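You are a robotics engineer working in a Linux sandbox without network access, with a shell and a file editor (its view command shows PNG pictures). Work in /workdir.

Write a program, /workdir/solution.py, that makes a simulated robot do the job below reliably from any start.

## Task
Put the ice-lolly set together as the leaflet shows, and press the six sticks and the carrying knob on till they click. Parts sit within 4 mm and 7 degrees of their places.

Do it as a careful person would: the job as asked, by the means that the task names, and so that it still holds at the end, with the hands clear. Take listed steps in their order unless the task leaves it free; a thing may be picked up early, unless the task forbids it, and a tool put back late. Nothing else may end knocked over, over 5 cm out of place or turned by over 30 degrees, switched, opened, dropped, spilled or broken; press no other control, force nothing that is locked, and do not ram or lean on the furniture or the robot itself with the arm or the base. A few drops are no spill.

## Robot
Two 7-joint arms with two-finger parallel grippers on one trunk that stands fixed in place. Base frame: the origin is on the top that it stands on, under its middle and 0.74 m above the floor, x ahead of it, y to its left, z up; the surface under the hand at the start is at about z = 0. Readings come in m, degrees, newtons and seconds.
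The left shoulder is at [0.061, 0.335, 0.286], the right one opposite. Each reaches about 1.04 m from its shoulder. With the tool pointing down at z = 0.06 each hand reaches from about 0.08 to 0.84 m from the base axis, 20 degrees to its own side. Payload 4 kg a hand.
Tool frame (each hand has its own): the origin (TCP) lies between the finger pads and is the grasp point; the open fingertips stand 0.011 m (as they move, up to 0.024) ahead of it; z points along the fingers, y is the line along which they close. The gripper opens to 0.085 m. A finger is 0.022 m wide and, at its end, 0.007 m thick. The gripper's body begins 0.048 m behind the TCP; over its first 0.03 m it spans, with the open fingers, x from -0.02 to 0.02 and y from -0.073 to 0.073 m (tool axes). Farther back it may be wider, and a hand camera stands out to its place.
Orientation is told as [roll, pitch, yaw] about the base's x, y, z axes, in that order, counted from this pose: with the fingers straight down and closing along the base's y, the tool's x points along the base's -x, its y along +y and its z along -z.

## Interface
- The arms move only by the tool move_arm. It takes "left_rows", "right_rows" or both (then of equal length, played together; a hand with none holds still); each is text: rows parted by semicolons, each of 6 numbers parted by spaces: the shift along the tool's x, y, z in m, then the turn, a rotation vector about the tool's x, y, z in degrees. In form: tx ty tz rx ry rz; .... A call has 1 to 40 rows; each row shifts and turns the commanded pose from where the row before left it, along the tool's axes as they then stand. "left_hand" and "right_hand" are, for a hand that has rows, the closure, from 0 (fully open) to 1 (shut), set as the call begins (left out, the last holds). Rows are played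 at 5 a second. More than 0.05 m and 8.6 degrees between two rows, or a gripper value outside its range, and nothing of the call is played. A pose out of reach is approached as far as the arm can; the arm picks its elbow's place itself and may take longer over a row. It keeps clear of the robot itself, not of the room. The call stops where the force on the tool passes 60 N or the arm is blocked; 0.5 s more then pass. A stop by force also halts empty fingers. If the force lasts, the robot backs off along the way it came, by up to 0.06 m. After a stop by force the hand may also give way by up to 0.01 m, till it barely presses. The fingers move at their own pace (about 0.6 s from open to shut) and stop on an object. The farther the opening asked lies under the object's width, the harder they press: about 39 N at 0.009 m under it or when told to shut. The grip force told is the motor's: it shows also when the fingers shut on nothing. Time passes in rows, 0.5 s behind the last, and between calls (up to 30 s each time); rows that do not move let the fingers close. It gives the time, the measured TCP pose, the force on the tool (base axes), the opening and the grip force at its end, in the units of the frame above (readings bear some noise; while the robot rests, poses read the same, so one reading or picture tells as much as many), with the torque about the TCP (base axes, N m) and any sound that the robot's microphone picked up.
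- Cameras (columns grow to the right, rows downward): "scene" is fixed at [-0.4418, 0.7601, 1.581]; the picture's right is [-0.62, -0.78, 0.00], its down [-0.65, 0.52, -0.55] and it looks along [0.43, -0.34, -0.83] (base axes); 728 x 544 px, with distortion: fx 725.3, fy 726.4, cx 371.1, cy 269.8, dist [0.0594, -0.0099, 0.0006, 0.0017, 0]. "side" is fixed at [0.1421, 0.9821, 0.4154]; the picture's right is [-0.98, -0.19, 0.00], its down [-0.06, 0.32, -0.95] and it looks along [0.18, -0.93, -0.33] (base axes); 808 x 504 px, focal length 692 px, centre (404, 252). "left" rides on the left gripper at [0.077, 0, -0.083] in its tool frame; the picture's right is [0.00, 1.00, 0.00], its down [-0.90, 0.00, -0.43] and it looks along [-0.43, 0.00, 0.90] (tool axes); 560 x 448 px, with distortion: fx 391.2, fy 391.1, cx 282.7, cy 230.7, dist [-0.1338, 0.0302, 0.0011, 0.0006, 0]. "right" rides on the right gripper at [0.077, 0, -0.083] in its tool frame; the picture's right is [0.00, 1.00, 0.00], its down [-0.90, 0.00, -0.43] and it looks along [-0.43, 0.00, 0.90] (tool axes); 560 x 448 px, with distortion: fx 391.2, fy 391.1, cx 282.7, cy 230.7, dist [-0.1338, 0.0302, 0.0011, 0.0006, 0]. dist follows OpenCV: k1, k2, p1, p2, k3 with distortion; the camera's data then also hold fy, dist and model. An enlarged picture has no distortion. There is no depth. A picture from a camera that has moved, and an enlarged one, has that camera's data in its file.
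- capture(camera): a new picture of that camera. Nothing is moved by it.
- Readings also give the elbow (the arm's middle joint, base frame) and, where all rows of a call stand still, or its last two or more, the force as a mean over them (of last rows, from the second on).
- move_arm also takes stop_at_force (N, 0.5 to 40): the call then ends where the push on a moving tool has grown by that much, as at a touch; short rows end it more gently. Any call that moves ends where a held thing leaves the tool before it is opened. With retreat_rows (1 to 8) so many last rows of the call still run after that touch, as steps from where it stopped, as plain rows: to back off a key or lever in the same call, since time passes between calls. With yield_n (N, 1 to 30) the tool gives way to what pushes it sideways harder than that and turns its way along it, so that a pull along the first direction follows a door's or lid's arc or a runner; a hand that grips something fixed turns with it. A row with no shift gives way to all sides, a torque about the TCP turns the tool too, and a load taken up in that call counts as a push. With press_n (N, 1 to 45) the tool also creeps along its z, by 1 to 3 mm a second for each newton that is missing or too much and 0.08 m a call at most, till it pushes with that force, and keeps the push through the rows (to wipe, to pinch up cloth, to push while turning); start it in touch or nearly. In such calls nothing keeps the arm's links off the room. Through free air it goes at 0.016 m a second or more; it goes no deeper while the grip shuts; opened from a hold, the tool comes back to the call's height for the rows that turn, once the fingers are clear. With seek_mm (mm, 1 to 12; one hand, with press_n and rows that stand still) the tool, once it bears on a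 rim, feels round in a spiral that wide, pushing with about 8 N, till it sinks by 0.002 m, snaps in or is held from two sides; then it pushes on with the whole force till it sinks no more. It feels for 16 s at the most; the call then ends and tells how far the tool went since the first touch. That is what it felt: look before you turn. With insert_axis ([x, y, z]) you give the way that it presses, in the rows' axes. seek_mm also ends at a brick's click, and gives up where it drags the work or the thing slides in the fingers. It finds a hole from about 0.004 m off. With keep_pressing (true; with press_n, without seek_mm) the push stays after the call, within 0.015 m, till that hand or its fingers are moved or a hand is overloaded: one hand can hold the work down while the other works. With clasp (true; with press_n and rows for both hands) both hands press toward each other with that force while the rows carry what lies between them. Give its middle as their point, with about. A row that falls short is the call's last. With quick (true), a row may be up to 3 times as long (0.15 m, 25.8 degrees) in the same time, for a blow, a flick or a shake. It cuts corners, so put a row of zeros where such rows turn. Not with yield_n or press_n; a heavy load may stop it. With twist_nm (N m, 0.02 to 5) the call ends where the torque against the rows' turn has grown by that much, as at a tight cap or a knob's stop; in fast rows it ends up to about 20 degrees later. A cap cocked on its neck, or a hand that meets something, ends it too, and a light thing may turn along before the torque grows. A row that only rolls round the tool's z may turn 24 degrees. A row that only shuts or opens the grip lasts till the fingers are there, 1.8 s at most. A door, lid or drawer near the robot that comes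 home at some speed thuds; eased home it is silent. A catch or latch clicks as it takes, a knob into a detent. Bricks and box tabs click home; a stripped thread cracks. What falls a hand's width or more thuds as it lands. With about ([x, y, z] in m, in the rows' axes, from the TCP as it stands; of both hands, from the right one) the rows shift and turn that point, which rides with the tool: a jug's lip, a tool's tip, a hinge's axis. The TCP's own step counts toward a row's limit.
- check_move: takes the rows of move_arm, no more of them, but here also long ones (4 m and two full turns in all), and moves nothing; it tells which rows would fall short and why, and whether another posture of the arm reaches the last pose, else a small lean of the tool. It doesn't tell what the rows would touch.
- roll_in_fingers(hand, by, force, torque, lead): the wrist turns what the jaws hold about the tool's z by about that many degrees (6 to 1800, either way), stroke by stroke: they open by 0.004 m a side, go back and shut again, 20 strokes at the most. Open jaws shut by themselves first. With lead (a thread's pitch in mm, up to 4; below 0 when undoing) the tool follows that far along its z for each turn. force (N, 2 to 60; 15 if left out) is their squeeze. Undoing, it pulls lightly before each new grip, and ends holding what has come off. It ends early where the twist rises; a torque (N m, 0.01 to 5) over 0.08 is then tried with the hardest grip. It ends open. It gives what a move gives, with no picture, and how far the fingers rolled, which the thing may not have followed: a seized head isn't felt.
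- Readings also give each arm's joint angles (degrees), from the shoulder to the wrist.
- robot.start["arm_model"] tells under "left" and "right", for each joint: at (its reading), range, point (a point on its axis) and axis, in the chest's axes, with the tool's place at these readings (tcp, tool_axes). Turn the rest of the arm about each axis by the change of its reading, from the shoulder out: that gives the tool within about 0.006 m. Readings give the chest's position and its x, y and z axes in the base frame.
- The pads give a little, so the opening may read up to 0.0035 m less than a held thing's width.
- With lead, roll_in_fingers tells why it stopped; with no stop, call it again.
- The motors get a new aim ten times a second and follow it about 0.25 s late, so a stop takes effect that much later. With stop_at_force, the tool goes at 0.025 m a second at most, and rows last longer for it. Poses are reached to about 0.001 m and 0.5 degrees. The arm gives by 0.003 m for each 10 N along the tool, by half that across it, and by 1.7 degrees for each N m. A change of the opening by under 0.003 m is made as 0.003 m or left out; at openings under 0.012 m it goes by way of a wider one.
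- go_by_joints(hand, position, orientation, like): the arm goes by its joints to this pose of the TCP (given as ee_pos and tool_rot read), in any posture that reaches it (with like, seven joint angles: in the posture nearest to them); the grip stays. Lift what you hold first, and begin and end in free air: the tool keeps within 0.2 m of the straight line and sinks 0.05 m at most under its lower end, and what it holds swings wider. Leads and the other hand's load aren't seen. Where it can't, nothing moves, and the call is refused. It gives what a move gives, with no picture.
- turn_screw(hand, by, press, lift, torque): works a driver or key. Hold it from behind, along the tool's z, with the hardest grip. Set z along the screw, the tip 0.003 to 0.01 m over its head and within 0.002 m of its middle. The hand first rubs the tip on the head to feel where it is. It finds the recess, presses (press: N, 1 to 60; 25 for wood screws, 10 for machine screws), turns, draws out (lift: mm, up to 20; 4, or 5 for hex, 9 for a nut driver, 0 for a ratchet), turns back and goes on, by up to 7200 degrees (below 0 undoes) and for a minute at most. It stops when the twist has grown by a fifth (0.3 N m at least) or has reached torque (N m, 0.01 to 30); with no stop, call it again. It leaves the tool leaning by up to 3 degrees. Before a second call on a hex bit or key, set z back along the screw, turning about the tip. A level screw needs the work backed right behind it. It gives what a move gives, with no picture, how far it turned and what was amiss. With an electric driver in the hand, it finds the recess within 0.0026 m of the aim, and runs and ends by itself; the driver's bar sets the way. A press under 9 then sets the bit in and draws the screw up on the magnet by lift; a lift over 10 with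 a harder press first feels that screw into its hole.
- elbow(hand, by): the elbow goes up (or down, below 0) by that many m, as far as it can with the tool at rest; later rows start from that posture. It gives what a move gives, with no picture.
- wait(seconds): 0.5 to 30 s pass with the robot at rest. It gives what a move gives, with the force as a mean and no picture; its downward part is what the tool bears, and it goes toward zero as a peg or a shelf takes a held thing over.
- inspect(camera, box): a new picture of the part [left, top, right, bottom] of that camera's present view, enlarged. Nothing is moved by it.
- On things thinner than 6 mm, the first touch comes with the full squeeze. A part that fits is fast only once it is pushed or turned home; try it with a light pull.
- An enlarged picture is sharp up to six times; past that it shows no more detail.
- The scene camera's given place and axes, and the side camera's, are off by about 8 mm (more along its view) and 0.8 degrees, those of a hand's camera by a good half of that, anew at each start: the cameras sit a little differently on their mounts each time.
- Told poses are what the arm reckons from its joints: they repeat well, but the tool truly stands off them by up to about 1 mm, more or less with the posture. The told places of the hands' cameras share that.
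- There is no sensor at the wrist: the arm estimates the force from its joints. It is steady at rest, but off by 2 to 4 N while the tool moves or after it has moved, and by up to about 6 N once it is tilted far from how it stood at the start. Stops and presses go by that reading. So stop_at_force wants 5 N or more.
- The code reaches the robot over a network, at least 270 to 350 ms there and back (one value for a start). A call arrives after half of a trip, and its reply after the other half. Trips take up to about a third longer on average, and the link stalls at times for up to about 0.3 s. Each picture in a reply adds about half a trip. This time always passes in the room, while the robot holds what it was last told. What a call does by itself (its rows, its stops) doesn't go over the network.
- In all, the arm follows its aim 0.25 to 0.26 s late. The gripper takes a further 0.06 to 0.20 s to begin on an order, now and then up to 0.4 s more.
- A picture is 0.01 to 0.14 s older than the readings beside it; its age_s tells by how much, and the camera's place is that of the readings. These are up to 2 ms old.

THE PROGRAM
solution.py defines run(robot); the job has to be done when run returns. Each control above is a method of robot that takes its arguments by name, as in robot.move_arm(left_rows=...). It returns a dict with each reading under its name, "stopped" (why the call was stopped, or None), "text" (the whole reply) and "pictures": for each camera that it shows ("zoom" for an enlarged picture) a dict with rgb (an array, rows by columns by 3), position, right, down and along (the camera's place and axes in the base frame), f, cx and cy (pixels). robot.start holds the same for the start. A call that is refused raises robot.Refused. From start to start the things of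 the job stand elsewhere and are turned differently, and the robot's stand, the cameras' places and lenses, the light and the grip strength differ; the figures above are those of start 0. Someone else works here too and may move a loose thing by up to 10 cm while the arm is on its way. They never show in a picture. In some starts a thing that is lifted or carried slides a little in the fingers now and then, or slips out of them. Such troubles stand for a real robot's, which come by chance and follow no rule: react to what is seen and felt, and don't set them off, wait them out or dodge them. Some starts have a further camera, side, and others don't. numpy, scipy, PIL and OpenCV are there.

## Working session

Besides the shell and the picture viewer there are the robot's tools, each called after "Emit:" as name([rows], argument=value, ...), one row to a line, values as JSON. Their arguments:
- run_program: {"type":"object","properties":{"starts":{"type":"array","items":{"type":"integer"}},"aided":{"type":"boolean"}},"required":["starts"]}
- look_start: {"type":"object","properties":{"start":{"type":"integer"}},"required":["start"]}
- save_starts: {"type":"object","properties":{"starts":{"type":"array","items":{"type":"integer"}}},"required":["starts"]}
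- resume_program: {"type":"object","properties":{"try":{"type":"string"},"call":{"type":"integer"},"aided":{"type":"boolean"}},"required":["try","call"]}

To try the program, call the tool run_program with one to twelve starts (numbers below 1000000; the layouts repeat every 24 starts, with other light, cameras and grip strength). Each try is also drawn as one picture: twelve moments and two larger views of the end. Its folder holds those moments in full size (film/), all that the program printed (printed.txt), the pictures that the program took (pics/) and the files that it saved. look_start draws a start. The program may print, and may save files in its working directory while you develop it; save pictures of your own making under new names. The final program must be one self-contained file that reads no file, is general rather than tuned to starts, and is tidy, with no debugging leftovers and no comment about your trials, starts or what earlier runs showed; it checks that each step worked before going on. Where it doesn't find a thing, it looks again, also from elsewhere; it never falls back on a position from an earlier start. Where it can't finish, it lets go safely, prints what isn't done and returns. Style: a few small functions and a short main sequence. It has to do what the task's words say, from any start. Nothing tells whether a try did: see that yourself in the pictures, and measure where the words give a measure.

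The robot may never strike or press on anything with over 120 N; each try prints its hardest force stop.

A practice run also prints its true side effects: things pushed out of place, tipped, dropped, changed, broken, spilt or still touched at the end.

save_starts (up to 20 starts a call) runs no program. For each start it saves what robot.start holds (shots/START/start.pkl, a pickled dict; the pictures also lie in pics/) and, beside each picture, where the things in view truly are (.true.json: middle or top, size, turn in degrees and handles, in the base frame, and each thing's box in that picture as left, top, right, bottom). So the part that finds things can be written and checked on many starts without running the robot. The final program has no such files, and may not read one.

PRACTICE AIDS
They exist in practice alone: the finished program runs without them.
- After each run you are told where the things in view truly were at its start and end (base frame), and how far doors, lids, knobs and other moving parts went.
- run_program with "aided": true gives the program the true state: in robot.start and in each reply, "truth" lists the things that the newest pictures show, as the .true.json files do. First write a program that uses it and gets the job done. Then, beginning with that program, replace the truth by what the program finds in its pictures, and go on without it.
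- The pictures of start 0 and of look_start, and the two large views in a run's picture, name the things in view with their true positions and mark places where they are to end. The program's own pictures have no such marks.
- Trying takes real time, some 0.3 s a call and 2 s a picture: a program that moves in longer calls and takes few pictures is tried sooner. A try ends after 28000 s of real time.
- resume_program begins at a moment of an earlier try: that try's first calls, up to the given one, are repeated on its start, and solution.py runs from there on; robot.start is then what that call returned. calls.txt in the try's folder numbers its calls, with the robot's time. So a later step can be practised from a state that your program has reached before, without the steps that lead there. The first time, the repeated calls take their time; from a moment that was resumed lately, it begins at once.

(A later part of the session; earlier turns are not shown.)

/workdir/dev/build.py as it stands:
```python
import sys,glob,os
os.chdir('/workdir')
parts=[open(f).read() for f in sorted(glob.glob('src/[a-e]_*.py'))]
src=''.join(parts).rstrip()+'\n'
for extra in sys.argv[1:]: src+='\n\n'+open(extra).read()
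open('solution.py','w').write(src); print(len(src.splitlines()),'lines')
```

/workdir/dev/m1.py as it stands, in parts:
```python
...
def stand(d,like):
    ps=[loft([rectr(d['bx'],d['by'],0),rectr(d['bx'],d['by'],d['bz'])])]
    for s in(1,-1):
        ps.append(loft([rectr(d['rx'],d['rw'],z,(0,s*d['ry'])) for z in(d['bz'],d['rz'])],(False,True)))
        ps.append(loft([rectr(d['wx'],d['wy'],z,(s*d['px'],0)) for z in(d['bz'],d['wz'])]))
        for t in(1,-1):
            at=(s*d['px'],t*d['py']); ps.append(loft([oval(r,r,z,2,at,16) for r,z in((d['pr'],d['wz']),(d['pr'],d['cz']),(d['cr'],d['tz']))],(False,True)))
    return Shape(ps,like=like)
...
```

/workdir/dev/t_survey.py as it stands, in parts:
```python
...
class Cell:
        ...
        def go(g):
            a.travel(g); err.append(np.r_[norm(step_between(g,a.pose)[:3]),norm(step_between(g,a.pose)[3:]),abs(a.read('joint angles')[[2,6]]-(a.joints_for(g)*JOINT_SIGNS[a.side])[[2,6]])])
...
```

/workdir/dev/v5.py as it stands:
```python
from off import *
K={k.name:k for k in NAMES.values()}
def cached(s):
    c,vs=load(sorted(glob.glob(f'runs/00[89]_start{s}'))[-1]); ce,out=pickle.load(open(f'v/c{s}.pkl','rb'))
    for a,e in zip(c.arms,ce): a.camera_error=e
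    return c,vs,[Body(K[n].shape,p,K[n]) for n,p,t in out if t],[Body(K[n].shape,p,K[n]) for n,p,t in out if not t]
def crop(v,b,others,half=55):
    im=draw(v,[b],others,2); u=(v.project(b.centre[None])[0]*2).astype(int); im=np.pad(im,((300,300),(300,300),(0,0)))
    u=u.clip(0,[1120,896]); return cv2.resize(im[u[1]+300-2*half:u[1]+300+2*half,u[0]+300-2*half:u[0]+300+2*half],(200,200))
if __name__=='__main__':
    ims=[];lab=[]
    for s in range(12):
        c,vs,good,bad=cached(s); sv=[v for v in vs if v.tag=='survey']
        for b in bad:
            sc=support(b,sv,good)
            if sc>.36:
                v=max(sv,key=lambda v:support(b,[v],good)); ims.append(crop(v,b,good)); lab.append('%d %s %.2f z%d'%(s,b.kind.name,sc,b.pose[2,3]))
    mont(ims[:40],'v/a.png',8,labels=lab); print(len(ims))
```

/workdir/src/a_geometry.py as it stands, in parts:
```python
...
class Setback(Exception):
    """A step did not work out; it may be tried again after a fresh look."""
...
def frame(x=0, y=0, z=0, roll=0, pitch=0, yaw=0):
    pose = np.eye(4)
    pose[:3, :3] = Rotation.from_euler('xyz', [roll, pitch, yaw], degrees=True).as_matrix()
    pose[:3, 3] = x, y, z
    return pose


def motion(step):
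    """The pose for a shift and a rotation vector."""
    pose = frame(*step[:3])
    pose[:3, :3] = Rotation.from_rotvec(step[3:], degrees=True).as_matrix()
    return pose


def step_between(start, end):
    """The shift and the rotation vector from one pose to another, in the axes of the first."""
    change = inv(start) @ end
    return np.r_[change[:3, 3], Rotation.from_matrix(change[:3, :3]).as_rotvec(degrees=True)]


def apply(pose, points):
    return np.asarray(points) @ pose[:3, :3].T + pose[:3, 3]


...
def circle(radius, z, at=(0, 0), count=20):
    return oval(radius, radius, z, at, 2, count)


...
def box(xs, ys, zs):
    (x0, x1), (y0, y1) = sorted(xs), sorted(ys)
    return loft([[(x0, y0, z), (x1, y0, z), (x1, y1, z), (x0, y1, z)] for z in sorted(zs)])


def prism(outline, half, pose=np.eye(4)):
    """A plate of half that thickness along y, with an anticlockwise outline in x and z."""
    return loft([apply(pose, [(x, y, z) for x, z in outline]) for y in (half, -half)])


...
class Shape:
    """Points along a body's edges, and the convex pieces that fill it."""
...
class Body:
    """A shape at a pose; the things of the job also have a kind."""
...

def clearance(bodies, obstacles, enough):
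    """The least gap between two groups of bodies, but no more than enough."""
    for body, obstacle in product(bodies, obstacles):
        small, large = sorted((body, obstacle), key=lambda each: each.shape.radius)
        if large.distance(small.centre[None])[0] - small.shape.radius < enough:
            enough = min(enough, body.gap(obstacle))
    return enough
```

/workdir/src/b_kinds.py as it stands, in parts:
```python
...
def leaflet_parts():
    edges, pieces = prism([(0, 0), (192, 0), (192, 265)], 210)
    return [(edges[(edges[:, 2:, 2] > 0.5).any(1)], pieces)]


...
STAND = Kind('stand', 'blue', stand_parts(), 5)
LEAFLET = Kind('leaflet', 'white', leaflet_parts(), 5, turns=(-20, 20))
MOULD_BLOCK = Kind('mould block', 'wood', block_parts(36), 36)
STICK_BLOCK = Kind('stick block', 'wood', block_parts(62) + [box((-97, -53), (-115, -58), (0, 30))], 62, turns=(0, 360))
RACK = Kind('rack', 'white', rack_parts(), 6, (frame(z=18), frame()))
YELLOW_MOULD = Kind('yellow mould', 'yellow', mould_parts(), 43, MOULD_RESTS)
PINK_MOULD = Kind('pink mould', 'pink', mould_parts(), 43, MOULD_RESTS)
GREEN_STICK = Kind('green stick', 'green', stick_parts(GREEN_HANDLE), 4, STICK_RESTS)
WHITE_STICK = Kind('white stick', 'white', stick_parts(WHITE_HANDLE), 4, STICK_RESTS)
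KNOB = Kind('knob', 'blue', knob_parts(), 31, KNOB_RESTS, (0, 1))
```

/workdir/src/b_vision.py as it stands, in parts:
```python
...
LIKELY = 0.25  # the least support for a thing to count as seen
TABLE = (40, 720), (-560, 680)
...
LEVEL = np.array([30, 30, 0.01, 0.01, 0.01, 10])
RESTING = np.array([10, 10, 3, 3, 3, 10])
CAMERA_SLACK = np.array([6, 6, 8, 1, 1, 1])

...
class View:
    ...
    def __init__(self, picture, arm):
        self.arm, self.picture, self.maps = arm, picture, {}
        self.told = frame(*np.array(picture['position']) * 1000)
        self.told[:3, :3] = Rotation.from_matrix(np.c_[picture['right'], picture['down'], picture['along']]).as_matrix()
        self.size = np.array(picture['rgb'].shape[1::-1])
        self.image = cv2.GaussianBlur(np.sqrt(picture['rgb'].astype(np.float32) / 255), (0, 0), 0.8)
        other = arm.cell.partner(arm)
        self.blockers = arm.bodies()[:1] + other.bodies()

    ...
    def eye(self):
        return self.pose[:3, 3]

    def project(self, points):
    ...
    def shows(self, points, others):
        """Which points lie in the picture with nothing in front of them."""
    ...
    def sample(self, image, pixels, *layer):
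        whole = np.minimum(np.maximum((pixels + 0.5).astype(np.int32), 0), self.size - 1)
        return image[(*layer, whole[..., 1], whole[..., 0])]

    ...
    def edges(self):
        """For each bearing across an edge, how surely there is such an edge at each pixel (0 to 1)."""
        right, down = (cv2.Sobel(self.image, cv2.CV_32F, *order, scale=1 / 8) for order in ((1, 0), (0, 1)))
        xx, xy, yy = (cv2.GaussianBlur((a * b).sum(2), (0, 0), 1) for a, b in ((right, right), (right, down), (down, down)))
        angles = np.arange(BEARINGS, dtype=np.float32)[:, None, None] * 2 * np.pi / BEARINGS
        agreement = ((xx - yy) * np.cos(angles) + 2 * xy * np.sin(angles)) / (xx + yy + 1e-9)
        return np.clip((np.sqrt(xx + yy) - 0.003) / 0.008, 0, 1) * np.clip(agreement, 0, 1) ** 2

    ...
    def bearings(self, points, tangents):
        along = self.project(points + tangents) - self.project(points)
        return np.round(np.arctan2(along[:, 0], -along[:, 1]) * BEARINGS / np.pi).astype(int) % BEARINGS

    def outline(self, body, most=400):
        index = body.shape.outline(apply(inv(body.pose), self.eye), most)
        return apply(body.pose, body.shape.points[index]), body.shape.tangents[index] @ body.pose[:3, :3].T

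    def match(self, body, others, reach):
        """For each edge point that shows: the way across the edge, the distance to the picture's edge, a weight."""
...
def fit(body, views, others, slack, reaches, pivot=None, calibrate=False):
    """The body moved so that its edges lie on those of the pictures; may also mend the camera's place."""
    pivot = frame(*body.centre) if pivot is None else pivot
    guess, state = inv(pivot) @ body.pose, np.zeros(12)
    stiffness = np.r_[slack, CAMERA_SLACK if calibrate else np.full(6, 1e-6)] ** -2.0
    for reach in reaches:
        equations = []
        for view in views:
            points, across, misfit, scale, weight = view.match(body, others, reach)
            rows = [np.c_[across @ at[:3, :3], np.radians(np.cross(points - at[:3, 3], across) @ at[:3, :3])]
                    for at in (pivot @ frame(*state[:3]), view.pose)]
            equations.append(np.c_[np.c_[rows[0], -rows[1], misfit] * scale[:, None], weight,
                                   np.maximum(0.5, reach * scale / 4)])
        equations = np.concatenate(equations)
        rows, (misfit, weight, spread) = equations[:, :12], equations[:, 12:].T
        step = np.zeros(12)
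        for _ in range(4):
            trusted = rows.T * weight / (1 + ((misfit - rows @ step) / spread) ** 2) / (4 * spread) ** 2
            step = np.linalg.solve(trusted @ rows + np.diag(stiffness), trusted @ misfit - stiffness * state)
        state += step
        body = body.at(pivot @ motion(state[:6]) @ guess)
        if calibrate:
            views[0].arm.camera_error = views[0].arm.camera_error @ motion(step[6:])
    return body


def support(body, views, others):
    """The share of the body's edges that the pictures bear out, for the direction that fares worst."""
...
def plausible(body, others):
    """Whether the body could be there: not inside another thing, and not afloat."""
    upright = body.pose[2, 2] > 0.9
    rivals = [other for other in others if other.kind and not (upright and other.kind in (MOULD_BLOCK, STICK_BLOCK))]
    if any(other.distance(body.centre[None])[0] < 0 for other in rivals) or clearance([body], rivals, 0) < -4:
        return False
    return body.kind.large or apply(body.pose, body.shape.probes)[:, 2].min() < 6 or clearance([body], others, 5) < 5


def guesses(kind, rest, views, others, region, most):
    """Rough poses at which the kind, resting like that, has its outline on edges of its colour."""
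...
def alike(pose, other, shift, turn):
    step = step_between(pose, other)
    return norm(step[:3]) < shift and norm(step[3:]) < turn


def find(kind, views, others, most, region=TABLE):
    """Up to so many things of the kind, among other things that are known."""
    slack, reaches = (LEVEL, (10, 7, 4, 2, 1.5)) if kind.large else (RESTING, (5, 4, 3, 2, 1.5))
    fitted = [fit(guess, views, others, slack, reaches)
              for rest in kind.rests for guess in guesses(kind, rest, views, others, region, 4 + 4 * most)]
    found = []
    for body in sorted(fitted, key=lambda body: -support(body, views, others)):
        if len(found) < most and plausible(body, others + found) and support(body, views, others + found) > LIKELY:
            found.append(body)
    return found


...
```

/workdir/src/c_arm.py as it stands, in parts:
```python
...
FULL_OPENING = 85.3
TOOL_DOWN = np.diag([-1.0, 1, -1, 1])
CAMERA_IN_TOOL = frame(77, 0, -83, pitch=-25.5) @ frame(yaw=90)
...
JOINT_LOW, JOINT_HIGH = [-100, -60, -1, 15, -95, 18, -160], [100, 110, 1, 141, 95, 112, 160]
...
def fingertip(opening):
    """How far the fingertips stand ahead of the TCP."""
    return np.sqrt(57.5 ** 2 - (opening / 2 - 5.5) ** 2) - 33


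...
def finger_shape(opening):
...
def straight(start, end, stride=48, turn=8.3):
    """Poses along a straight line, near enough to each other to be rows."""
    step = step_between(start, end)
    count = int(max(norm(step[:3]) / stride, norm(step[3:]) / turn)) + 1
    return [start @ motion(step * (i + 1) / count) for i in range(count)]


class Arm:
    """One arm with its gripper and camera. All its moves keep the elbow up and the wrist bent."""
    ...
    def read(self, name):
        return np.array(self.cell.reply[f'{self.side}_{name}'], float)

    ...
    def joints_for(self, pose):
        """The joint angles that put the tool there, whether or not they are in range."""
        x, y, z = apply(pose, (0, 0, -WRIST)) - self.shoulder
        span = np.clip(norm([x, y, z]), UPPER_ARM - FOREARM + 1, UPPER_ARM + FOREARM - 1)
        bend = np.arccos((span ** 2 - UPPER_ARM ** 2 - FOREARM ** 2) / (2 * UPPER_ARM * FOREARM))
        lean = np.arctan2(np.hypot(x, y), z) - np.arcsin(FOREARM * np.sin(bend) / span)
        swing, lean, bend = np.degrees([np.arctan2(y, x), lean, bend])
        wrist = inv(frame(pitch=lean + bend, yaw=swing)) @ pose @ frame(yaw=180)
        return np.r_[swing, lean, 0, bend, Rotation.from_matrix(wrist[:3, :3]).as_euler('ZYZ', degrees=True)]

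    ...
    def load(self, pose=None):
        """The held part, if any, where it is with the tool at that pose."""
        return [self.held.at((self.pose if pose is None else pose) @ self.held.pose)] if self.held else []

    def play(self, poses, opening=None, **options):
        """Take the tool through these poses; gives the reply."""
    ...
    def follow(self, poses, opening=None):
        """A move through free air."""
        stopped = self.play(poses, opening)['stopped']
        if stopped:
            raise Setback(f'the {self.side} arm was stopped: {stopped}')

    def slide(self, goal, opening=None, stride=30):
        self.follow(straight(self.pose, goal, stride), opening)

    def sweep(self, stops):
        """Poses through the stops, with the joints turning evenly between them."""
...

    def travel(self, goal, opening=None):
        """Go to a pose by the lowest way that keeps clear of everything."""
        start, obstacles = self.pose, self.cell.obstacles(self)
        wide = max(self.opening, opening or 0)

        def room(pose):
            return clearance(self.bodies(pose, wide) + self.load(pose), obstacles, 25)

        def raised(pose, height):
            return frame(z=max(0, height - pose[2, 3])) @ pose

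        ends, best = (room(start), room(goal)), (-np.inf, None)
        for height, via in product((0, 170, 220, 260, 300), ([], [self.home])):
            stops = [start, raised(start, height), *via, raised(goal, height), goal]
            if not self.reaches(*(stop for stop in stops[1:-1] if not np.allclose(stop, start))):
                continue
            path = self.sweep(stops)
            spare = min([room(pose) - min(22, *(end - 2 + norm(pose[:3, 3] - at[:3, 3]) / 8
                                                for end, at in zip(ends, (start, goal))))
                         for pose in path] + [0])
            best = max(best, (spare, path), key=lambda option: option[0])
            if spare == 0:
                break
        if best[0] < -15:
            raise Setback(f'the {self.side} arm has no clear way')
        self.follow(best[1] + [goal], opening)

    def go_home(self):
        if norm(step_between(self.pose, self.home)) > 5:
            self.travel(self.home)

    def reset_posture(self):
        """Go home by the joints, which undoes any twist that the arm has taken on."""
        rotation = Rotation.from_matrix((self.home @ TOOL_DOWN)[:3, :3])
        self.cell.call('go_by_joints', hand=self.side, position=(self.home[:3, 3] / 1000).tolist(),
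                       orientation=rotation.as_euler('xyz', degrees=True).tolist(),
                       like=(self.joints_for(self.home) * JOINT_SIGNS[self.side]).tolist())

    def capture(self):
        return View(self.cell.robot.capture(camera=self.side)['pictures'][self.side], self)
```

```bash
cd /workdir; python3 - <<'E'
s=open('src/b_kinds.py').read()
s=s.replace("""prism([(0, 0), (192, 0), (192, 265)], 210)
    return [(edges[(edges[:, 2:, 2] > 0.5).any(1)], pieces)]""","""prism([(0, 0), (192, 0), (152, 265)], 210)
    return [(edges[(edges[:, 2:, 0] < -0.5).any(1)], pieces)]""")
open('src/b_kinds.py','w').write(s)
s=open('src/b_vision.py').read()
a=s.index('def find(')
s=s[:a]+'''def find(kind, views, others, most, rests, region=TABLE):
    """Up to so many things of the kind, among other things that are known."""
    slack, reaches = (LEVEL, (10, 7, 4, 2, 1.5)) if kind.large else (RESTING, (5, 4, 3, 2, 1.5))
    fitted = [fit(guess, views, others, slack, reaches)
              for rest in rests for guess in guesses(kind, rest, views, others, region, 4 + 4 * most)]
    found = []
    for body in sorted(fitted, key=lambda body: -support(body, views, others)):
        if len(found) < most and plausible(body, others + found) and support(body, views, others + found) > LIKELY:
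            found.append(body)
    return found


def refit(body, views, others, slack, pivot=None):
    """The best of several fits from around the body's last known pose, or None if it is not seen there."""
    pivot = frame(*body.centre) if pivot is None else pivot
    nudges = [np.zeros(6)] + [sign * np.eye(6)[i] * min(1.5 * slack[i], 5 if i < 3 else 9)
                              for i in np.flatnonzero(slack >= 3) for sign in (1, -1)]
    fits = [fit(body.at(pivot @ motion(nudge) @ inv(pivot) @ body.pose), views, others, slack,
                (4, 3, 2, 1.2, 0.8), pivot) for nudge in nudges]
    scores = [support(each, views, others) - 0.02 * nudge.any() for each, nudge in zip(fits, nudges)]
    return fits[np.argmax(scores)] if max(scores) > LIKELY else None


def table_edge(views, others, axis, places, span):
    """Where along the axis the table ends: at the longest straight edge across it."""
    scores = np.zeros(len(places))
    for (i, place), view in product(enumerate(places), views):
        points = np.zeros((60, 3))
        points[:, axis], points[:, 1 - axis] = place, np.linspace(*span, 60)
        strength = view.sample(view.edges, view.project(points), view.bearings(points, np.eye(3)[1 - axis]))
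        scores[i] += strength[view.shows(points, others)].sum()
    return places[np.argmax(scores)]


'''
open('src/b_vision.py','w').write(s)

s=open('src/c_arm.py').read()
a=s.index('    def travel('); b=s.index('    def go_home')
s=s[:a]+'''    def travel(self, goal, opening=None):
        """Go to a pose by the lowest way that keeps clear of everything."""
        start, obstacles = self.pose, self.cell.obstacles(self)
        wide = max(self.opening, opening or 0)

        def room(pose):
            return clearance(self.bodies(pose, wide) + self.load(pose), obstacles, 25)

        def raised(pose, floor):
            return frame(z=max(0, floor - lowest(self.bodies(pose, wide)[:2] + self.load(pose)))) @ pose

        ends, best = (room(start), room(goal)), (-np.inf, None)
        floors = [0] * int(norm(step_between(start, goal)) < 50) + [115, 150, 185, 220]
        for via, floor in product(([], [self.home]), floors):
            stops = [start, raised(start, floor), *via, raised(goal, floor), goal]
            if not self.reaches(*(stop for stop in stops[1:-1] if not np.allclose(stop, start))):
                continue
            path = self.sweep(stops)
            spare = min([room(pose) - min(22, *(end - 2 + norm(pose[:3, 3] - at[:3, 3]) / 8
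                                                for end, at in zip(ends, (start, goal))))
                         for pose in path] + [0])
            best = max(best, (spare, path), key=lambda option: option[0])
            if spare == 0:
                break
        if best[0] < -15:
            raise Setback(f'the {self.side} arm has no clear way')
        self.follow(best[1] + [goal], opening)
        if self.bodies(self.pose)[3].pose[2, 3] - self.read('elbow')[2] * 1000 > 12:
            self.cell.call('elbow', hand=self.side, by=0.1)

    def open_to(self, opening):
        self.play([self.pose], opening)

    def grip(self, body, width):
        """Shut the fingers on a part of that width."""
        self.open_to(0)
        if not -5 < self.opening - width < 3:
            self.open_to(width + 12)
            raise Setback(f'the {self.side} hand missed the {body.kind.name}')
        self.held = body.at(inv(self.pose) @ body.pose)

'''+s[b:]
open('src/c_arm.py','w').write(s)
s=open('src/a_geometry.py').read()
s=s.replace('''def clearance(''','''def lowest(bodies):
    return min(apply(body.pose, body.shape.probes)[:, 2].min() for body in bodies)


def clearance(''')
open('src/a_geometry.py','w').write(s)
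s=open('src/b_vision.py').read()
s=s.replace("apply(body.pose, body.shape.probes)[:, 2].min() < 6","lowest([body]) < 6")
open('src/b_vision.py','w').write(s)
E
cat > src/d_cell.py <<'E'
# ---------------------------------------------------------------- the table and what is on it

PART_COUNTS = {RACK: 1, YELLOW_MOULD: 3, PINK_MOULD: 3, KNOB: 1, GREEN_STICK: 3, WHITE_STICK: 3}
# Places on the table to look at, with the hand's yaw and outward tilt.
SURVEY = {'left': [((480, 420), 180, 20), ((240, 450), 190, 0), ((200, 190), 150, 0), ((480, 170), 170, 20)],
          'right': [((480, -330), 180, 20), ((230, -350), 180, 0), ((200, -90), 210, 0), ((480, -80), 190, 20)]}


def viewpoint(point, distance, yaw, tilt):
    """The tool pose from which the camera has the point in the middle of its picture."""
    pose = frame(yaw=yaw) @ TOOL_DOWN @ frame(pitch=tilt)
    return frame(*(point - apply(pose @ CAMERA_IN_TOOL, (0, 0, distance)))) @ pose


def room(front, right):
    """The walls, the cabinet on the front wall and the robot's mast."""
    return [Body(Shape([box(*limits)], 60)) for limits in (
        ((front, front + 99), (-700, 800), (0, 999)), ((-200, 800), (right - 99, right), (0, 999)),
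        ((front - 230, front), (-700, 800), (680, 999)), ((-150, 75), (-60, 60), (0, 300)),
        ((-200, 40), (-60, 60), (300, 999)), ((15, 105), (285, 375), (0, 290)), ((15, 105), (-375, -285), (0, 290)))]


class Cell:
    """The robot and what it knows of its table."""

    def __init__(self, robot):
        self.robot, self.reply = robot, robot.start
        self.arms = [Arm(self, 'right'), Arm(self, 'left')]
        self.room = room(640, -500)
        self.stand = None
        self.fixtures = []  # the leaflet, the blocks, the board under the rack
        self.loose = []     # parts that wait on the table
        self.built = []     # parts in their places, with their poses in the stand's frame
        self.surveys = 0

    def call(self, name, **arguments):
        try:
            self.reply = getattr(self.robot, name)(**arguments)
        except self.robot.Refused as refusal:
            raise Setback(f'{name} was refused: {refusal}') from refusal
        return self.reply

    def partner(self, arm):
        return self.arms[arm is self.arms[0]]

    def assembly(self):
        return [self.stand] + [part.at(self.stand.pose @ part.pose) for part in self.built] if self.stand else []

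    def things(self, without=None):
        return [body for body in self.assembly() + self.fixtures + self.loose if body is not without]

    def obstacles(self, arm):
        other = self.partner(arm)
        return self.room + self.things() + other.bodies() + ([] if arm.held else other.load())

    def look(self, arm, point, distance, yaw, tilt):
        arm.travel(viewpoint(np.array(point), distance, yaw, tilt), None if arm.held else FULL_OPENING)
        return arm.capture()

    def survey_with(self, arm):
        """Pictures of the arm's half of the table, each time from somewhat other places."""
        shift, turn = [((0, 0), 0), ((-20, 45), 20), ((10, -45), -20)][self.surveys % 3]
        return [self.look(arm, (*np.add(point, shift), 0), 385, yaw + turn, tilt)
                for point, yaw, tilt in SURVEY[arm.side]]

    def calibrate(self, arm, views):
        """Find the stand, and from pictures all round it the true place of the arm's camera."""
        rough = [fit(guess, [view], [], LEVEL, (10, 6, 4)) for view in views[2:]
                 for guess in guesses(STAND, np.eye(4), [view], [], TABLE, 1)]
        if not rough:
            raise Setback('the stand is not in sight')
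        centre = max(rough, key=lambda body: max(support(body, [view], []) for view in views)).pose[:3, 3]
        close = [self.look(arm, centre + (0, 0, 40), 310, 180 + turn * arm.outward, tilt)
                 for turn, tilt in ((0, 18), (55, 5), (-45, -5), (-100, 10))]
        starts = guesses(STAND, np.eye(4), close[:1], [], TABLE, 1)
        for guess in starts:
            self.stand = fit(guess, views + close, [], LEVEL, (14, 14, 10, 10, 7, 5, 3, 2, 1.5, 1.5, 1), calibrate=True)
        if not starts or min(support(self.stand, [view], []) for view in close) < LIKELY:
            arm.camera_error = np.eye(4)
            raise Setback(f'the {arm.side} camera could not be calibrated')
        if self.stand.pose[0, 1] < 0:
            self.stand = self.stand.at(self.stand.pose @ frame(yaw=180))

    def explore(self):
        """Calibrate both cameras, then find the room, the fixtures and the parts."""
        views = []
        for arm in self.arms:
            views += self.survey_with(arm)
            self.calibrate(arm, views[-4:])
            arm.go_home()
        x, y = self.stand.pose[:2, 3]
        self.fixtures = []
        for kind, region in ((LEAFLET, ((x + 90, x + 240), (y - 120, y + 120))), (STICK_BLOCK, TABLE), (MOULD_BLOCK, TABLE)):
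            found = find(kind, views, self.things(), 1, kind.rests, region)
            if not found:
                raise Setback(f'the {kind.name} was not found')
            self.fixtures += found
        self.room = room(table_edge(views, self.things(), 0, np.arange(600, 780), (-450, 600)) + 2,
                         table_edge(views, self.things(), 1, np.arange(-660, -480), (100, 620)) - 5)
        self.take_stock(views)
        self.fixtures += [Body(Shape([box((-120, 120), (-62, 62), (-rack.pose[2, 3], -2))], 4), rack.pose)
                          for rack in self.loose if rack.kind is RACK and rack.pose[2, 3] > 5]

    def survey(self):
        """Look over the whole table again."""
        self.surveys += 1
        views = []
        for arm in self.arms:
            self.partner(arm).go_home()
            views += self.survey_with(arm)
        self.locate_assembly(views, search=True)
        self.take_stock(views)

    def take_stock(self, views):
        """Keep the loose parts that are still there, and search for the others."""
        self.loose = [found for part in self.loose if (found := refit(part, views, self.things(part), RESTING))]
        for kind, count in PART_COUNTS.items():
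            known = self.loose + self.built + [arm.held for arm in self.arms if arm.held]
            missing = count - sum(part.kind is kind for part in known)
            if missing > 0:
                self.loose += find(kind, views, self.things(), missing, kind.rests)

    def locate_assembly(self, views, search=False):
        """Bring the assembly's pose up to date, by the rack once that is on and else by the stand."""
        bodies = self.assembly()
        anchor = bodies[min(1, len(self.built))]
        others = [body for body in bodies if body is not anchor] + self.fixtures + self.loose
        others += [body for arm in self.arms for body in arm.load()]
        found = refit(anchor, views, others, ASSEMBLY_SLACK)
        if not found and search:
            found = next(iter(find(anchor.kind, views, self.fixtures, 1, [frame(z=anchor.pose[2, 3])])), None)
        if not found:
            raise Setback(f'the {anchor.kind.name} is not where it was')
        turn = 180 if found.pose[:3, 0] @ anchor.pose[:3, 0] < 0 else 0
        self.stand = self.stand.at(found.pose @ frame(yaw=turn) @ inv(anchor.pose) @ self.stand.pose)


E
sed -i 's/^CAMERA_SLACK = /ASSEMBLY_SLACK = np.array([3, 3, 0.3, 0.01, 0.01, 2])\nIN_HAND = np.array([4, 1, 4, 1.5, 5, 2.5])\nCAMERA_SLACK = /' src/b_vision.py
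cat > src/e_job.py <<'E'
# ---------------------------------------------------------------- choosing how to hold a part

# Height on the part's axis, how far the fingertips pass it, width, yaws of the closing line, pitches from the axis.
END_ON, SIDE_ON = (0, 10, -10, 20, -20, 30, -30), [s * p for p in (76, 89, 102, 115, 128) for s in (1, -1)]
ALL_ROUND = range(0, 360, 30)
MOULD_GRIPS = [(81, 5, 26.9, (0, 180), END_ON), (81, 5, 49, (90, 270), END_ON),
               (36, 9, 38.5, (90, 270), SIDE_ON), (36, 9, 21.3, (0, 180), SIDE_ON)]
STICK_GRIPS = [(20, 12, 9.4, (0, 180), END_ON), (2, 9, 48.5, (90, 270), SIDE_ON), (-32, 7, 9, (90, 270), SIDE_ON)]
GRIPS = {RACK: [(16, 7.5, 20, [s + t for s in (90, 270) for t in (0, 15, -15, 30, -30)], END_ON)],
         YELLOW_MOULD: MOULD_GRIPS, PINK_MOULD: MOULD_GRIPS, GREEN_STICK: STICK_GRIPS, WHITE_STICK: STICK_GRIPS,
         KNOB: [(52, 8, 28, ALL_ROUND, END_ON), (8, 7, 17.8, ALL_ROUND, SIDE_ON)]}
STANDOFF = 85


class Grasp:
    """A pose of the tool in a part's frame."""

    def __init__(self, pose, width, cost):
        self.pose, self.width, self.cost = pose, width, cost
        self.opening = width + 14


def grasps(kind, end_on):
    for rank, (height, depth, width, yaws, pitches) in enumerate(GRIPS[kind]):
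        for yaw, pitch in product(yaws, pitches) if (pitches is END_ON) == end_on else ():
            reach = depth - (11 * abs(np.sin(np.radians(pitch))) if end_on else 0) - fingertip(width)
            pose = frame(z=height, yaw=yaw) @ TOOL_DOWN @ frame(pitch=pitch) @ frame(z=reach)
            yield Grasp(pose, width, 4 * rank + (30 if height < 0 else 0))


def backed(pose, distance):
    return pose @ frame(z=-distance)


def strain(arm, *poses):
    """How awkward the poses are for the arm; infinite if it cannot take them."""
    if not arm.reaches(*poses):
        return np.inf
    joints = np.array([arm.joints_for(pose) for pose in poses])
    near_limit = np.clip(15 - np.minimum(joints - JOINT_LOW, JOINT_HIGH - joints)[:, 3:], 0, None)
    return near_limit.max() / 3 + (abs(joints[:, [0, 1, 4, 6]]).max(0) / [40, 35, 45, 60]) ** 2 @ np.ones(4)


def crowding(arm, poses, opening, obstacles, least):
    """How tight it is for the arm at those poses; infinite if it has less than the least room."""
    space = min(clearance(arm.bodies(pose, opening), obstacles, 14) for pose in poses)
    return np.inf if space < least else (14 - space) ** 2 / 5


def cheapest(options, extra):
    """The option of least cost, where each comes with a cost so far and the rest is dear to work out."""
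    best = np.inf, None
    for cost, *option in sorted(options, key=lambda each: each[0]):
        if cost >= best[0]:
            break
        best = min(best, (cost + extra(*option), option), key=lambda each: each[0])
    return best


def surroundings(cell, arm, without=None):
    """What the arm has to keep clear of while the other one is at home."""
    other = cell.partner(arm)
    return cell.room + cell.things(without) + other.bodies(other.home)


def plan_setting(cell, arm, seat, tool, width):
    """The cost and the pose for setting a part in its seat, given the tool's pose in the part's frame."""
    goals = [cell.stand.pose @ seat.pose @ frame(yaw=yaw) for yaw in (ALL_ROUND if seat.kind is KNOB else (0, 180))]
    options = [(strain(arm, goal @ tool, goal @ frame(z=SETTINGS[seat.kind][0]) @ tool), goal) for goal in goals]
    obstacles = surroundings(cell, arm)
    cost, goal = cheapest(options, lambda goal: crowding(arm, [goal @ tool], width + 4, obstacles, 0) / 2)
    return cost, goal and goal[0]


def clear_of_table(pose, grasp, part):
    """The pose, drawn back so that the open fingers stay off whatever the part lies on."""
    short = lowest([part]).clip(0) + 3 - lowest([Body(finger_shape(round(grasp.width)), pose)])
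    return backed(pose, max(0, short) / max(0.1, -pose[2, 2]))


def plan_picking(cell, parts, seat):
    """The part, the arm and the grasp with which to go on."""
    options = []
    for part, arm in product(parts, cell.arms):
        upright = part.pose[2, 2] > 0.75
        for grasp in grasps(part.kind, upright):
            pose = part.pose @ grasp.pose
            if pose[2, 2] < -0.7:
                raised = clear_of_table(pose, grasp, part)
                drawn = norm(raised[:3, 3] - pose[:3, 3])
                cost = grasp.cost + 120 * (1 + pose[2, 2]) + 20 * (not upright) + (np.inf if drawn > 6 else drawn)
                options.append((cost + strain(arm, raised, backed(raised, STANDOFF)), part, arm, grasp, raised))

    def extra(part, arm, grasp, pose):
        cost = crowding(arm, [backed(pose, d) for d in (0, 30, STANDOFF)], grasp.opening, surroundings(cell, arm, part), 1.5)
        if cost < np.inf and grasp.pose[2, 2] < -0.8:
            cost += plan_setting(cell, arm, seat, grasp.pose, grasp.width)[0]
        return cost

    cost, choice = cheapest(options, extra)
    if cost == np.inf:
        raise Setback(f'no {seat.kind.name} can be taken hold of')
    return choice


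def plan_handover(cell, giver, seat):
    """The giver's pose and the taker's grasp for passing a part from hand to hand."""
    taker, options = cell.partner(giver), []
    takes = [grasp for grasp in grasps(seat.kind, True) if grasp.pose[2, 2] < -0.99]
    takes = [(grasp, plan_setting(cell, taker, seat, grasp.pose, grasp.width)[0]) for grasp in takes]
    for x, inward, lean, yaw in product((250, 320), (0, 20), (40, 55), ALL_ROUND):
        part = frame(x, -10, 225) @ frame(pitch=inward) @ frame(roll=lean * giver.outward) @ frame(yaw=yaw)
        offer = part @ inv(giver.held.pose)
        cost = (x - 250) / 20 + strain(giver, offer, backed(offer, 60))
        options += [(cost + later + grasp.cost + strain(taker, part @ grasp.pose, backed(part @ grasp.pose, STANDOFF)),
                     offer, part @ grasp.pose, grasp) for grasp, later in takes if cost < np.inf]

    def extra(offer, take, grasp):
        around = cell.room + cell.things()
        return (crowding(giver, [offer], giver.opening + 14, around, 10)
                + crowding(taker, [take, backed(take, STANDOFF)], grasp.opening, around + giver.bodies(offer), 3))

    cost, choice = cheapest(options, extra)
    if cost == np.inf:
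        raise Setback(f'the {seat.kind.name} cannot be passed to the other hand')
    return choice[0], choice[2]


# ---------------------------------------------------------------- the steps of the job

# For each kind: how high over its seat it is lined up, and how hard it is pressed home.
SETTINGS = {RACK: (30, 0), YELLOW_MOULD: (85, 0), PINK_MOULD: (85, 0),
            GREEN_STICK: (66, 32), WHITE_STICK: (66, 32), KNOB: (28, 32)}


def seats():
    """The parts in the leaflet's order, with their poses on the stand, whose y points away from the robot."""
    rows = (YELLOW_MOULD, 40, 20), (PINK_MOULD, -40, 20), (GREEN_STICK, 40, 106), (WHITE_STICK, -40, 106)
    places = [(kind, frame(x, y, z)) for kind, y, z in rows for x in (0, -66, 66)]
    return [Body(kind.shape, pose, kind) for kind, pose in [(RACK, frame(z=84))] + places + [(KNOB, frame(z=110))]]


def pick_up(cell, seat):
    """Take a part for the seat off the table; gives the arm that holds it."""
    for _ in range(3):
        if not any(part.kind is seat.kind for part in cell.loose):
            cell.survey()
    parts = [part for part in cell.loose if part.kind is seat.kind]
    if not parts:
        raise Setback(f'no {seat.kind.name} was found')
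    part, arm, grasp, pose = plan_picking(cell, parts, seat)
    cell.partner(arm).go_home()
    arm.travel(backed(pose, STANDOFF), min(FULL_OPENING, grasp.opening + 25))
    seen = refit(part, [arm.capture()], cell.things(part), CLOSE_UP)
    cell.loose.remove(part)
    if not seen:
        cell.survey()
        raise Setback(f'the {part.kind.name} was not where it had been')
    if seat.kind is KNOB:
        seen = seen.at(seen.pose @ frame(yaw=-step_between(part.pose, seen.pose)[5]))
    cell.loose.append(seen)
    pose = clear_of_table(seen.pose @ grasp.pose, grasp, seen)
    arm.slide(backed(pose, 35), grasp.opening)
    if arm.play(straight(arm.pose, pose), stop_at_force=10)['stopped']:
        raise Setback(f'the fingers met something on their way to the {part.kind.name}')
    cell.loose.remove(seen)
    arm.grip(seen, grasp.width)
    arm.slide(frame(z=70) @ arm.pose, stride=20)
    return arm


def check_hold(cell, arm, view):
    """Measure how the part sits in the fingers."""
    seen = refit(arm.load()[0], [view], cell.things(), IN_HAND, arm.pose @ frame(z=12))
    if not seen:
        raise Setback(f'the {arm.held.kind.name} cannot be made out in the {arm.side} hand')
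    arm.held = seen.at(inv(arm.pose) @ seen.pose)


def hand_over(cell, giver, seat):
    """Pass a part that is held from the side to the other hand, which takes it by its top; gives that arm."""
    taker = cell.partner(giver)
    offer, grasp = plan_handover(cell, giver, seat)
    giver.travel(offer)
    check_hold(cell, giver, giver.capture())
    taker.travel(backed(giver.load()[0].pose @ grasp.pose, STANDOFF), grasp.opening + 25)
    part = refit(giver.load()[0], [taker.capture()], [], OFFERED)
    if not part:
        raise Setback(f'the {taker.side} camera does not see the {seat.kind.name}')
    taker.slide(backed(part.pose @ grasp.pose, 35), grasp.opening)
    if taker.play(straight(taker.pose, part.pose @ grasp.pose), stop_at_force=10)['stopped']:
        raise Setback(f'the fingers met something on their way to the {seat.kind.name}')
    taker.grip(part, grasp.width)
    giver.open_to(giver.opening + 18)
    giver.held = None
    giver.slide(backed(giver.pose, 70))
    giver.go_home()
    return taker


def target(cell, seat, view):
    """Where the part has to go; a stick goes by its own mould, which has some play in the rack."""
    cell.locate_assembly([view])
    goal = cell.stand.pose @ seat.pose
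    for mould in cell.assembly() if seat.kind in (GREEN_STICK, WHITE_STICK) else ():
        if norm(apply(mould.pose, (0, 0, 86)) - goal[:3, 3]) < 5:
            others = [body for body in cell.things() if not np.allclose(body.pose, mould.pose)] + view.arm.load()
            goal = fit(mould, [view], others, IN_SLOT, (2, 1.5, 1, 0.8)).pose @ frame(z=86)
    return goal


def set_in(cell, arm, seat):
    """Line the held part up over its seat, lower it in, press it home if it has to click, and let go."""
    hover, force = SETTINGS[seat.kind]
    cost, goal = plan_setting(cell, arm, seat, inv(arm.held.pose), arm.opening)
    if cost == np.inf:
        raise Setback(f'the {seat.kind.name} cannot be set in as it is held')
    turn = inv(cell.stand.pose @ seat.pose) @ goal
    cell.partner(arm).go_home()
    arm.travel(goal @ frame(z=hover) @ inv(arm.held.pose))
    for _ in range(3):
        view = arm.capture()
        check_hold(cell, arm, view)
        goal = target(cell, seat, view) @ turn
        above = goal @ frame(z=hover) @ inv(arm.held.pose)
        settled = alike(above, arm.pose, 2.5, 2.5)
        arm.slide(above, stride=10)
        if settled:
            break
    arm.play(straight(arm.pose, goal @ frame(z=0.5) @ inv(arm.held.pose)), stop_at_force=9)
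    height = step_between(goal, arm.load()[0].pose)[2]
    if height > (7 if force else 3):
        arm.slide(above)
        raise Setback(f'the {seat.kind.name} caught {height:.0f} mm over its seat')
    if force:
        down = arm.pose[:3, :3].T @ [0, 0, -1]
        arm.play([arm.pose] * 12, press_n=force, insert_axis=down.tolist())
    arm.open_to(arm.opening + 7)
    arm.held = None
    arm.slide(frame(z=30) @ arm.pose)
    arm.slide(backed(frame(z=20) @ arm.pose, 30), min(FULL_OPENING, arm.opening + 35))


def confirm(cell, arm, seat):
    """Count the part as built if it is seen in its seat, and as loose if it is seen near it."""
    view, expected = arm.capture(), seat.at(cell.stand.pose @ seat.pose)
    seen = refit(expected, [view], cell.things(), CLOSE_UP)
    if not seen or not alike(seen.pose, expected.pose, 3, 5):
        cell.loose += [seen] if seen else []
        raise Setback(f'the {seat.kind.name} does not sit in its place')
    cell.built.append(seat)


def recover(cell):
    """After a setback: note what the hands still hold, and draw them back."""
    cell.call('wait', seconds=0.5)
    for arm in cell.arms:
        if arm.held and arm.opening < 3:
            arm.held = None
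    for arm in sorted(cell.arms, key=lambda arm: arm.held is not None):
        arm.play(straight(arm.pose, backed(arm.pose, 40)) if norm(step_between(arm.pose, arm.home)) > 5 else [])
        if not arm.held:
            arm.go_home()


def fill(cell, seat):
    """Bring one part into its seat."""
    arm = next((arm for arm in cell.arms if arm.held), None) or pick_up(cell, seat)
    if arm.held.pose[2, 2] > -0.7:
        arm = hand_over(cell, arm, seat)
    set_in(cell, arm, seat)
    confirm(cell, arm, seat)


def persist(cell, step, *arguments, tries=6):
    """Do a step, trying again after setbacks; tells whether it was done."""
    for attempt in range(tries):
        try:
            if attempt:
                recover(cell)
            step(cell, *arguments)
            return True
        except Setback as setback:
            print(setback)
    return False


def run(robot):
    cell, todo = Cell(robot), seats()
    for arm in cell.arms[::-1]:
        arm.reset_posture()
    if persist(cell, Cell.explore, tries=3):
        while todo and persist(cell, fill, todo[0]):
            todo.pop(0)
    for arm in cell.arms:
        arm.go_home()
    print('Not done: ' + ', '.join(seat.kind.name for seat in todo) if todo else 'The set is put together.')
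E
sed -i 's/^CAMERA_SLACK = /CLOSE_UP = np.array([4, 4, 1.5, 2, 2, 6])\nOFFERED = np.array([3, 3, 3, 1.5, 1.5, 1.5])\nIN_SLOT = np.array([0.7, 0.7, 0.2, 0.2, 0.2, 1.5])\nCAMERA_SLACK = /' src/b_vision.py
cat > dev/debug.py <<'E'
# ---- development only
import pickle as _pk, time as _tm, traceback as _tb, re as _re
_log = open('log.txt', 'w'); _n = [0]; _t0 = _tm.time(); _cell = []; _print = print
def _show(p): return ' '.join('%.1f' % v for v in np.r_[p[:3, 3], Rotation.from_matrix(p[:3, :3]).as_euler('xyz', degrees=True)])
def _v(a): return ' '.join('%.1f' % v for v in a)
def dbg(*a): _print('%3d %5.0f' % (_n[0], _cell[0].reply['time'] if _cell else 0), *a, file=_log, flush=True)
def print(*a): dbg('PRINT', *a); _print('%.0f' % _cell[0].reply['time'], *a)
_init = Cell.__init__
def _i(s, r): _init(s, r); _cell.append(s)
Cell.__init__ = _i
_call = Cell.call
def _c(s, name, **k):
    _n[0] += 1; r = _call(s, name, **k)
    side = k.get('hand') or ('left' if 'left_rows' in k else 'right'); a = s.arms[side == 'left']
    extra = {x: y for x, y in k.items() if 'rows' not in x and x not in ('like', 'position', 'orientation', 'hand')}
    txt = [l for l in r['text'].splitlines() if not _re.match(r'(left|right|time|chest)', l)]
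    dbg(' .', name, side, k.get(side + '_rows', '').count(';') + 1, extra, _v(a.pose[:3, 3]), 'w%.1f' % a.opening, 'F', _v(a.read('ft_force')), 'q', a.read('joint angles').round().astype(int).tolist(), 'ey%.0f' % (a.read('elbow')[1] * 1000), ' | '.join(txt))
    return r
Cell.call = _c
_cap = Arm.capture
def _cp(s):
    _n[0] += 1; v = _cap(s); v.n = _n[0]; c = s.cell
    pack = lambda bs: [(b.kind.name, b.pose) for b in bs if b and b.kind]
    _pk.dump(dict(side=s.side, pic=v.picture, reply={k: x for k, x in c.reply.items() if k != 'pictures'}, cam=[a.camera_error for a in c.arms], things=pack(c.things()), held=pack(s.load()), other=pack(c.partner(s).load())), open('v%03d.pkl' % v.n, 'wb'))
    return v
Arm.capture = _cp
def _draw(v, b, others, name):
    im = v.picture['rgb'].copy(); p, _ = v.outline(b, 2000); p = p[v.shows(p, others)]
    for u in v.project(p): cv2.circle(im, (int(u[0] * 16), int(u[1] * 16)), 8, (255, 0, 0), -1, cv2.LINE_AA, 4)
    cv2.imwrite('o%03d_%s.jpg' % (v.n, name.replace(' ', '_')), im[..., ::-1])
_refit = refit
def refit(body, views, others, slack, pivot=None):
    r = _refit(body, views, others, slack, pivot); b = r or body
    dbg('refit', body.kind.name, 'v%d' % views[0].n, 'sup %.2f' % support(b, views, others), 'NONE' if r is None else 'd ' + _v(step_between(body.pose, r.pose)), 'at', _show(b.pose))
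    if len(views) == 1: _draw(views[0], b, others, body.kind.name)
    return r
_find = find
def find(kind, views, others, *a):
    t = _tm.time(); r = _find(kind, views, others, *a)
    dbg('find', kind.name, '%.0fs' % (_tm.time() - t), ['%.2f %s' % (support(b, views, others), _show(b.pose)) for b in r]); return r
def _wrap(name, fmt):
    f = globals()[name]
    def g(*a, **k):
        t = _tm.time(); r = f(*a, **k); dbg(name, '%.1fs' % (_tm.time() - t), fmt(r, *a)); return r
    globals()[name] = g
_wrap('plan_picking', lambda r, *a: (r[0].kind.name, _show(r[0].pose), r[1].side, r[2].width, _show(r[3] @ TOOL_DOWN)))
_wrap('plan_handover', lambda r, *a: (_show(r[0] @ TOOL_DOWN), r[1].width))
_wrap('check_hold', lambda r, c, arm, v: _show(arm.held.pose @ TOOL_DOWN))
_wrap('target', lambda r, c, seat, v: _v(step_between(c.stand.pose @ seat.pose, r)))
_wrap('room', lambda r, *a: a)
_run = run
def run(robot):
    try: _run(robot)
    except Exception: dbg(_tb.format_exc()); raise
    finally: _print('real %.0f' % (_tm.time() - _t0))
E
python3 dev/build.py dev/debug.py
cat > dev/p1.py <<'E'
from v5 import *
class R_: pass
for s in range(12):
    c0,vs,good,bad=cached(s); R_.start=c0.reply; c=Cell(R_); c.stand=good[0]
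    if c.stand.pose[0,1]<0: c.stand=c.stand.at(c.stand.pose@frame(yaw=180))
    c.fixtures=[b for b in good if b.kind in(LEAFLET,MOULD_BLOCK,STICK_BLOCK)]; c.loose=[b for b in good if b.kind in PART_COUNTS]
    c.room=room(652 if s in(1,11) else 702,-580 if s in(4,9,10) else -530); out=[]; t=time.time()
    for seat in seats():
        try:
            part,arm,g,pose=plan_picking(c,[p for p in c.loose if p.kind is seat.kind],seat); c.loose.remove(part)
            o='%s%s w%.0f t%.0f c%.0f'%(seat.kind.name[0]+seat.kind.name.split()[-1][0],arm.side[0].upper(),g.width,np.degrees(np.arccos(-pose[2,2].clip(-1,1))),clearance(arm.bodies(pose,g.opening),surroundings(c,arm),30))
            arm.held=part.at(inv(pose)@part.pose)
            if arm.held.pose[2,2]>-.7:
                c.reply=dict(c.reply); c.reply[arm.side+'_width']=g.width/1000
                off,g2=plan_handover(c,arm,seat); o+=' H%.0f'%(off@arm.held.pose)[0,3]
            arm.held=None; out.append(o)
        except Setback as e: out.append('**'+str(e))
        c.built.append(seat)
    print(s,'%.0fs'%(time.time()-t),'; '.join(out))
E
export OMP_NUM_THREADS=1 OPENBLAS_NUM_THREADS=1; python3 dev/p1.py
```

```text
1191 lines
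0 14s **no rack can be taken hold of; **no yellow mould can be taken hold of; **no yellow mould can be taken hold of; **no yellow mould can be taken hold of; **no pink mould can be taken hold of; **no pink mould can be taken hold of; **no pink mould can be taken hold of; **no green stick can be taken hold of; **no green stick can be taken hold of; **no green stick can be taken hold of; **no white stick can be taken hold of; **no white stick can be taken hold of; **no white stick can be taken hold of; **no knob can be taken hold of
1 13s **no rack can be taken hold of; **no yellow mould can be taken hold of; **no yellow mould can be taken hold of; **no yellow mould can be taken hold of; **no pink mould can be taken hold of; **no pink mould can be taken hold of; **no pink mould can be taken hold of; **no green stick can be taken hold of; **no green stick can be taken hold of; **no green stick can be taken hold of; **no white stick can be taken hold of; **no white stick can be taken hold of; **no white stick can be taken hold of; **no knob can be taken hold of
2 12s **no rack can be taken hold of; **no yellow mould can be taken hold of; **no yellow mould can be taken hold of; **no yellow mould can be taken hold of; **no pink mould can be taken hold of; **no pink mould can be taken hold of; **no pink mould can be taken hold of; **no green stick can be taken hold of; **no green stick can be taken hold of; **no green stick can be taken hold of; **no white stick can be taken hold of; **no white stick can be taken hold of; **no white stick can be taken hold of; **no knob can be taken hold of
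3 12s **no rack can be taken hold of; **no yellow mould can be taken hold of; **no yellow mould can be taken hold of; **no yellow mould can be taken hold of; **no pink mould can be taken hold of; **no pink mould can be taken hold of; **no pink mould can be taken hold of; **no green stick can be taken hold of; **no green stick can be taken hold of; **no green stick can be taken hold of; **no white stick can be taken hold of; **no white stick can be taken hold of; **no white stick can be taken hold of; **no knob can be taken hold of
4 14s **no rack can be taken hold of; **no yellow mould can be taken hold of; **no yellow mould can be taken hold of; **no yellow mould can be taken hold of; **no pink mould can be taken hold of; **no pink mould can be taken hold of; **no pink mould can be taken hold of; **no green stick can be taken hold of; **no green stick can be taken hold of; **no green stick can be taken hold of; **no white stick can be taken hold of; **no white stick can be taken hold of; **no white stick can be taken hold of; **no knob can be taken hold of
5 12s **no rack can be taken hold of; **no yellow mould can be taken hold of; **no yellow mould can be taken hold of; **no yellow mould can be taken hold of; **no pink mould can be taken hold of; **no pink mould can be taken hold of; **no pink mould can be taken hold of; **no green stick can be taken hold of; **no green stick can be taken hold of; **no green stick can be taken hold of; **no white stick can be taken hold of; **no white stick can be taken hold of; **no white stick can be taken hold of; **no knob can be taken hold of
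6 11s **no rack can be taken hold of; **no yellow mould can be taken hold of; **no yellow mould can be taken hold of; **no yellow mould can be taken hold of; **no pink mould can be taken hold of; **no pink mould can be taken hold of; **no pink mould can be taken hold of; **no green stick can be taken hold of; **no green stick can be taken hold of; **no green stick can be taken hold of; **no white stick can be taken hold of; **no white stick can be taken hold of; **no white stick can be taken hold of; **no knob can be taken hold of
7 10s **no rack can be taken hold of; **no yellow mould can be taken hold of; **no yellow mould can be taken hold of; **no yellow mould can be taken hold of; **no pink mould can be taken hold of; **no pink mould can be taken hold of; **no pink mould can be taken hold of; **no green stick can be taken hold of; **no green stick can be taken hold of; **no green stick can be taken hold of; **no white stick can be taken hold of; **no white stick can be taken hold of; **no white stick can be taken hold of; **no knob can be taken hold of
8 12s **no rack can be taken hold of; **no yellow mould can be taken hold of; **no yellow mould can be taken hold of; **no yellow mould can be taken hold of; **no pink mould can be taken hold of; **no pink mould can be taken hold of; **no pink mould can be taken hold of; **no green stick can be taken hold of; **no green stick can be taken hold of; **no green stick can be taken hold of; **no white stick can be taken hold of; **no white stick can be taken hold of; **no white stick can be taken hold of; **no knob can be taken hold of
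9 11s **no rack can be taken hold of; **no yellow mould can be taken hold of; **no yellow mould can be taken hold of; **no yellow mould can be taken hold of; **no pink mould can be taken hold of; **no pink mould can be taken hold of; **no pink mould can be taken hold of; **no green stick can be taken hold of; **no green stick can be taken hold of; **no green stick can be taken hold of; **no white stick can be taken hold of; **no white stick can be taken hold of; **no white stick can be taken hold of; **no knob can be taken hold of
10 13s **no rack can be taken hold of; **no yellow mould can be taken hold of; **no yellow mould can be taken hold of; **no yellow mould can be taken hold of; **no pink mould can be taken hold of; **no pink mould can be taken hold of; **no pink mould can be taken hold of; **no green stick can be taken hold of; **no green stick can be taken hold of; **no green stick can be taken hold of; **no white stick can be taken hold of; **no white stick can be taken hold of; **no white stick can be taken hold of; **no knob can be taken hold of
11 12s **no rack can be taken hold of; **no yellow mould can be taken hold of; **no yellow mould can be taken hold of; **no yellow mould can be taken hold of; **no pink mould can be taken hold of; **no pink mould can be taken hold of; **no pink mould can be taken hold of; **no green stick can be taken hold of; **no green stick can be taken hold of; **no green stick can be taken hold of; **no white stick can be taken hold of; **no white stick can be taken hold of; **no white stick can be taken hold of; **no knob can be taken hold of
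```

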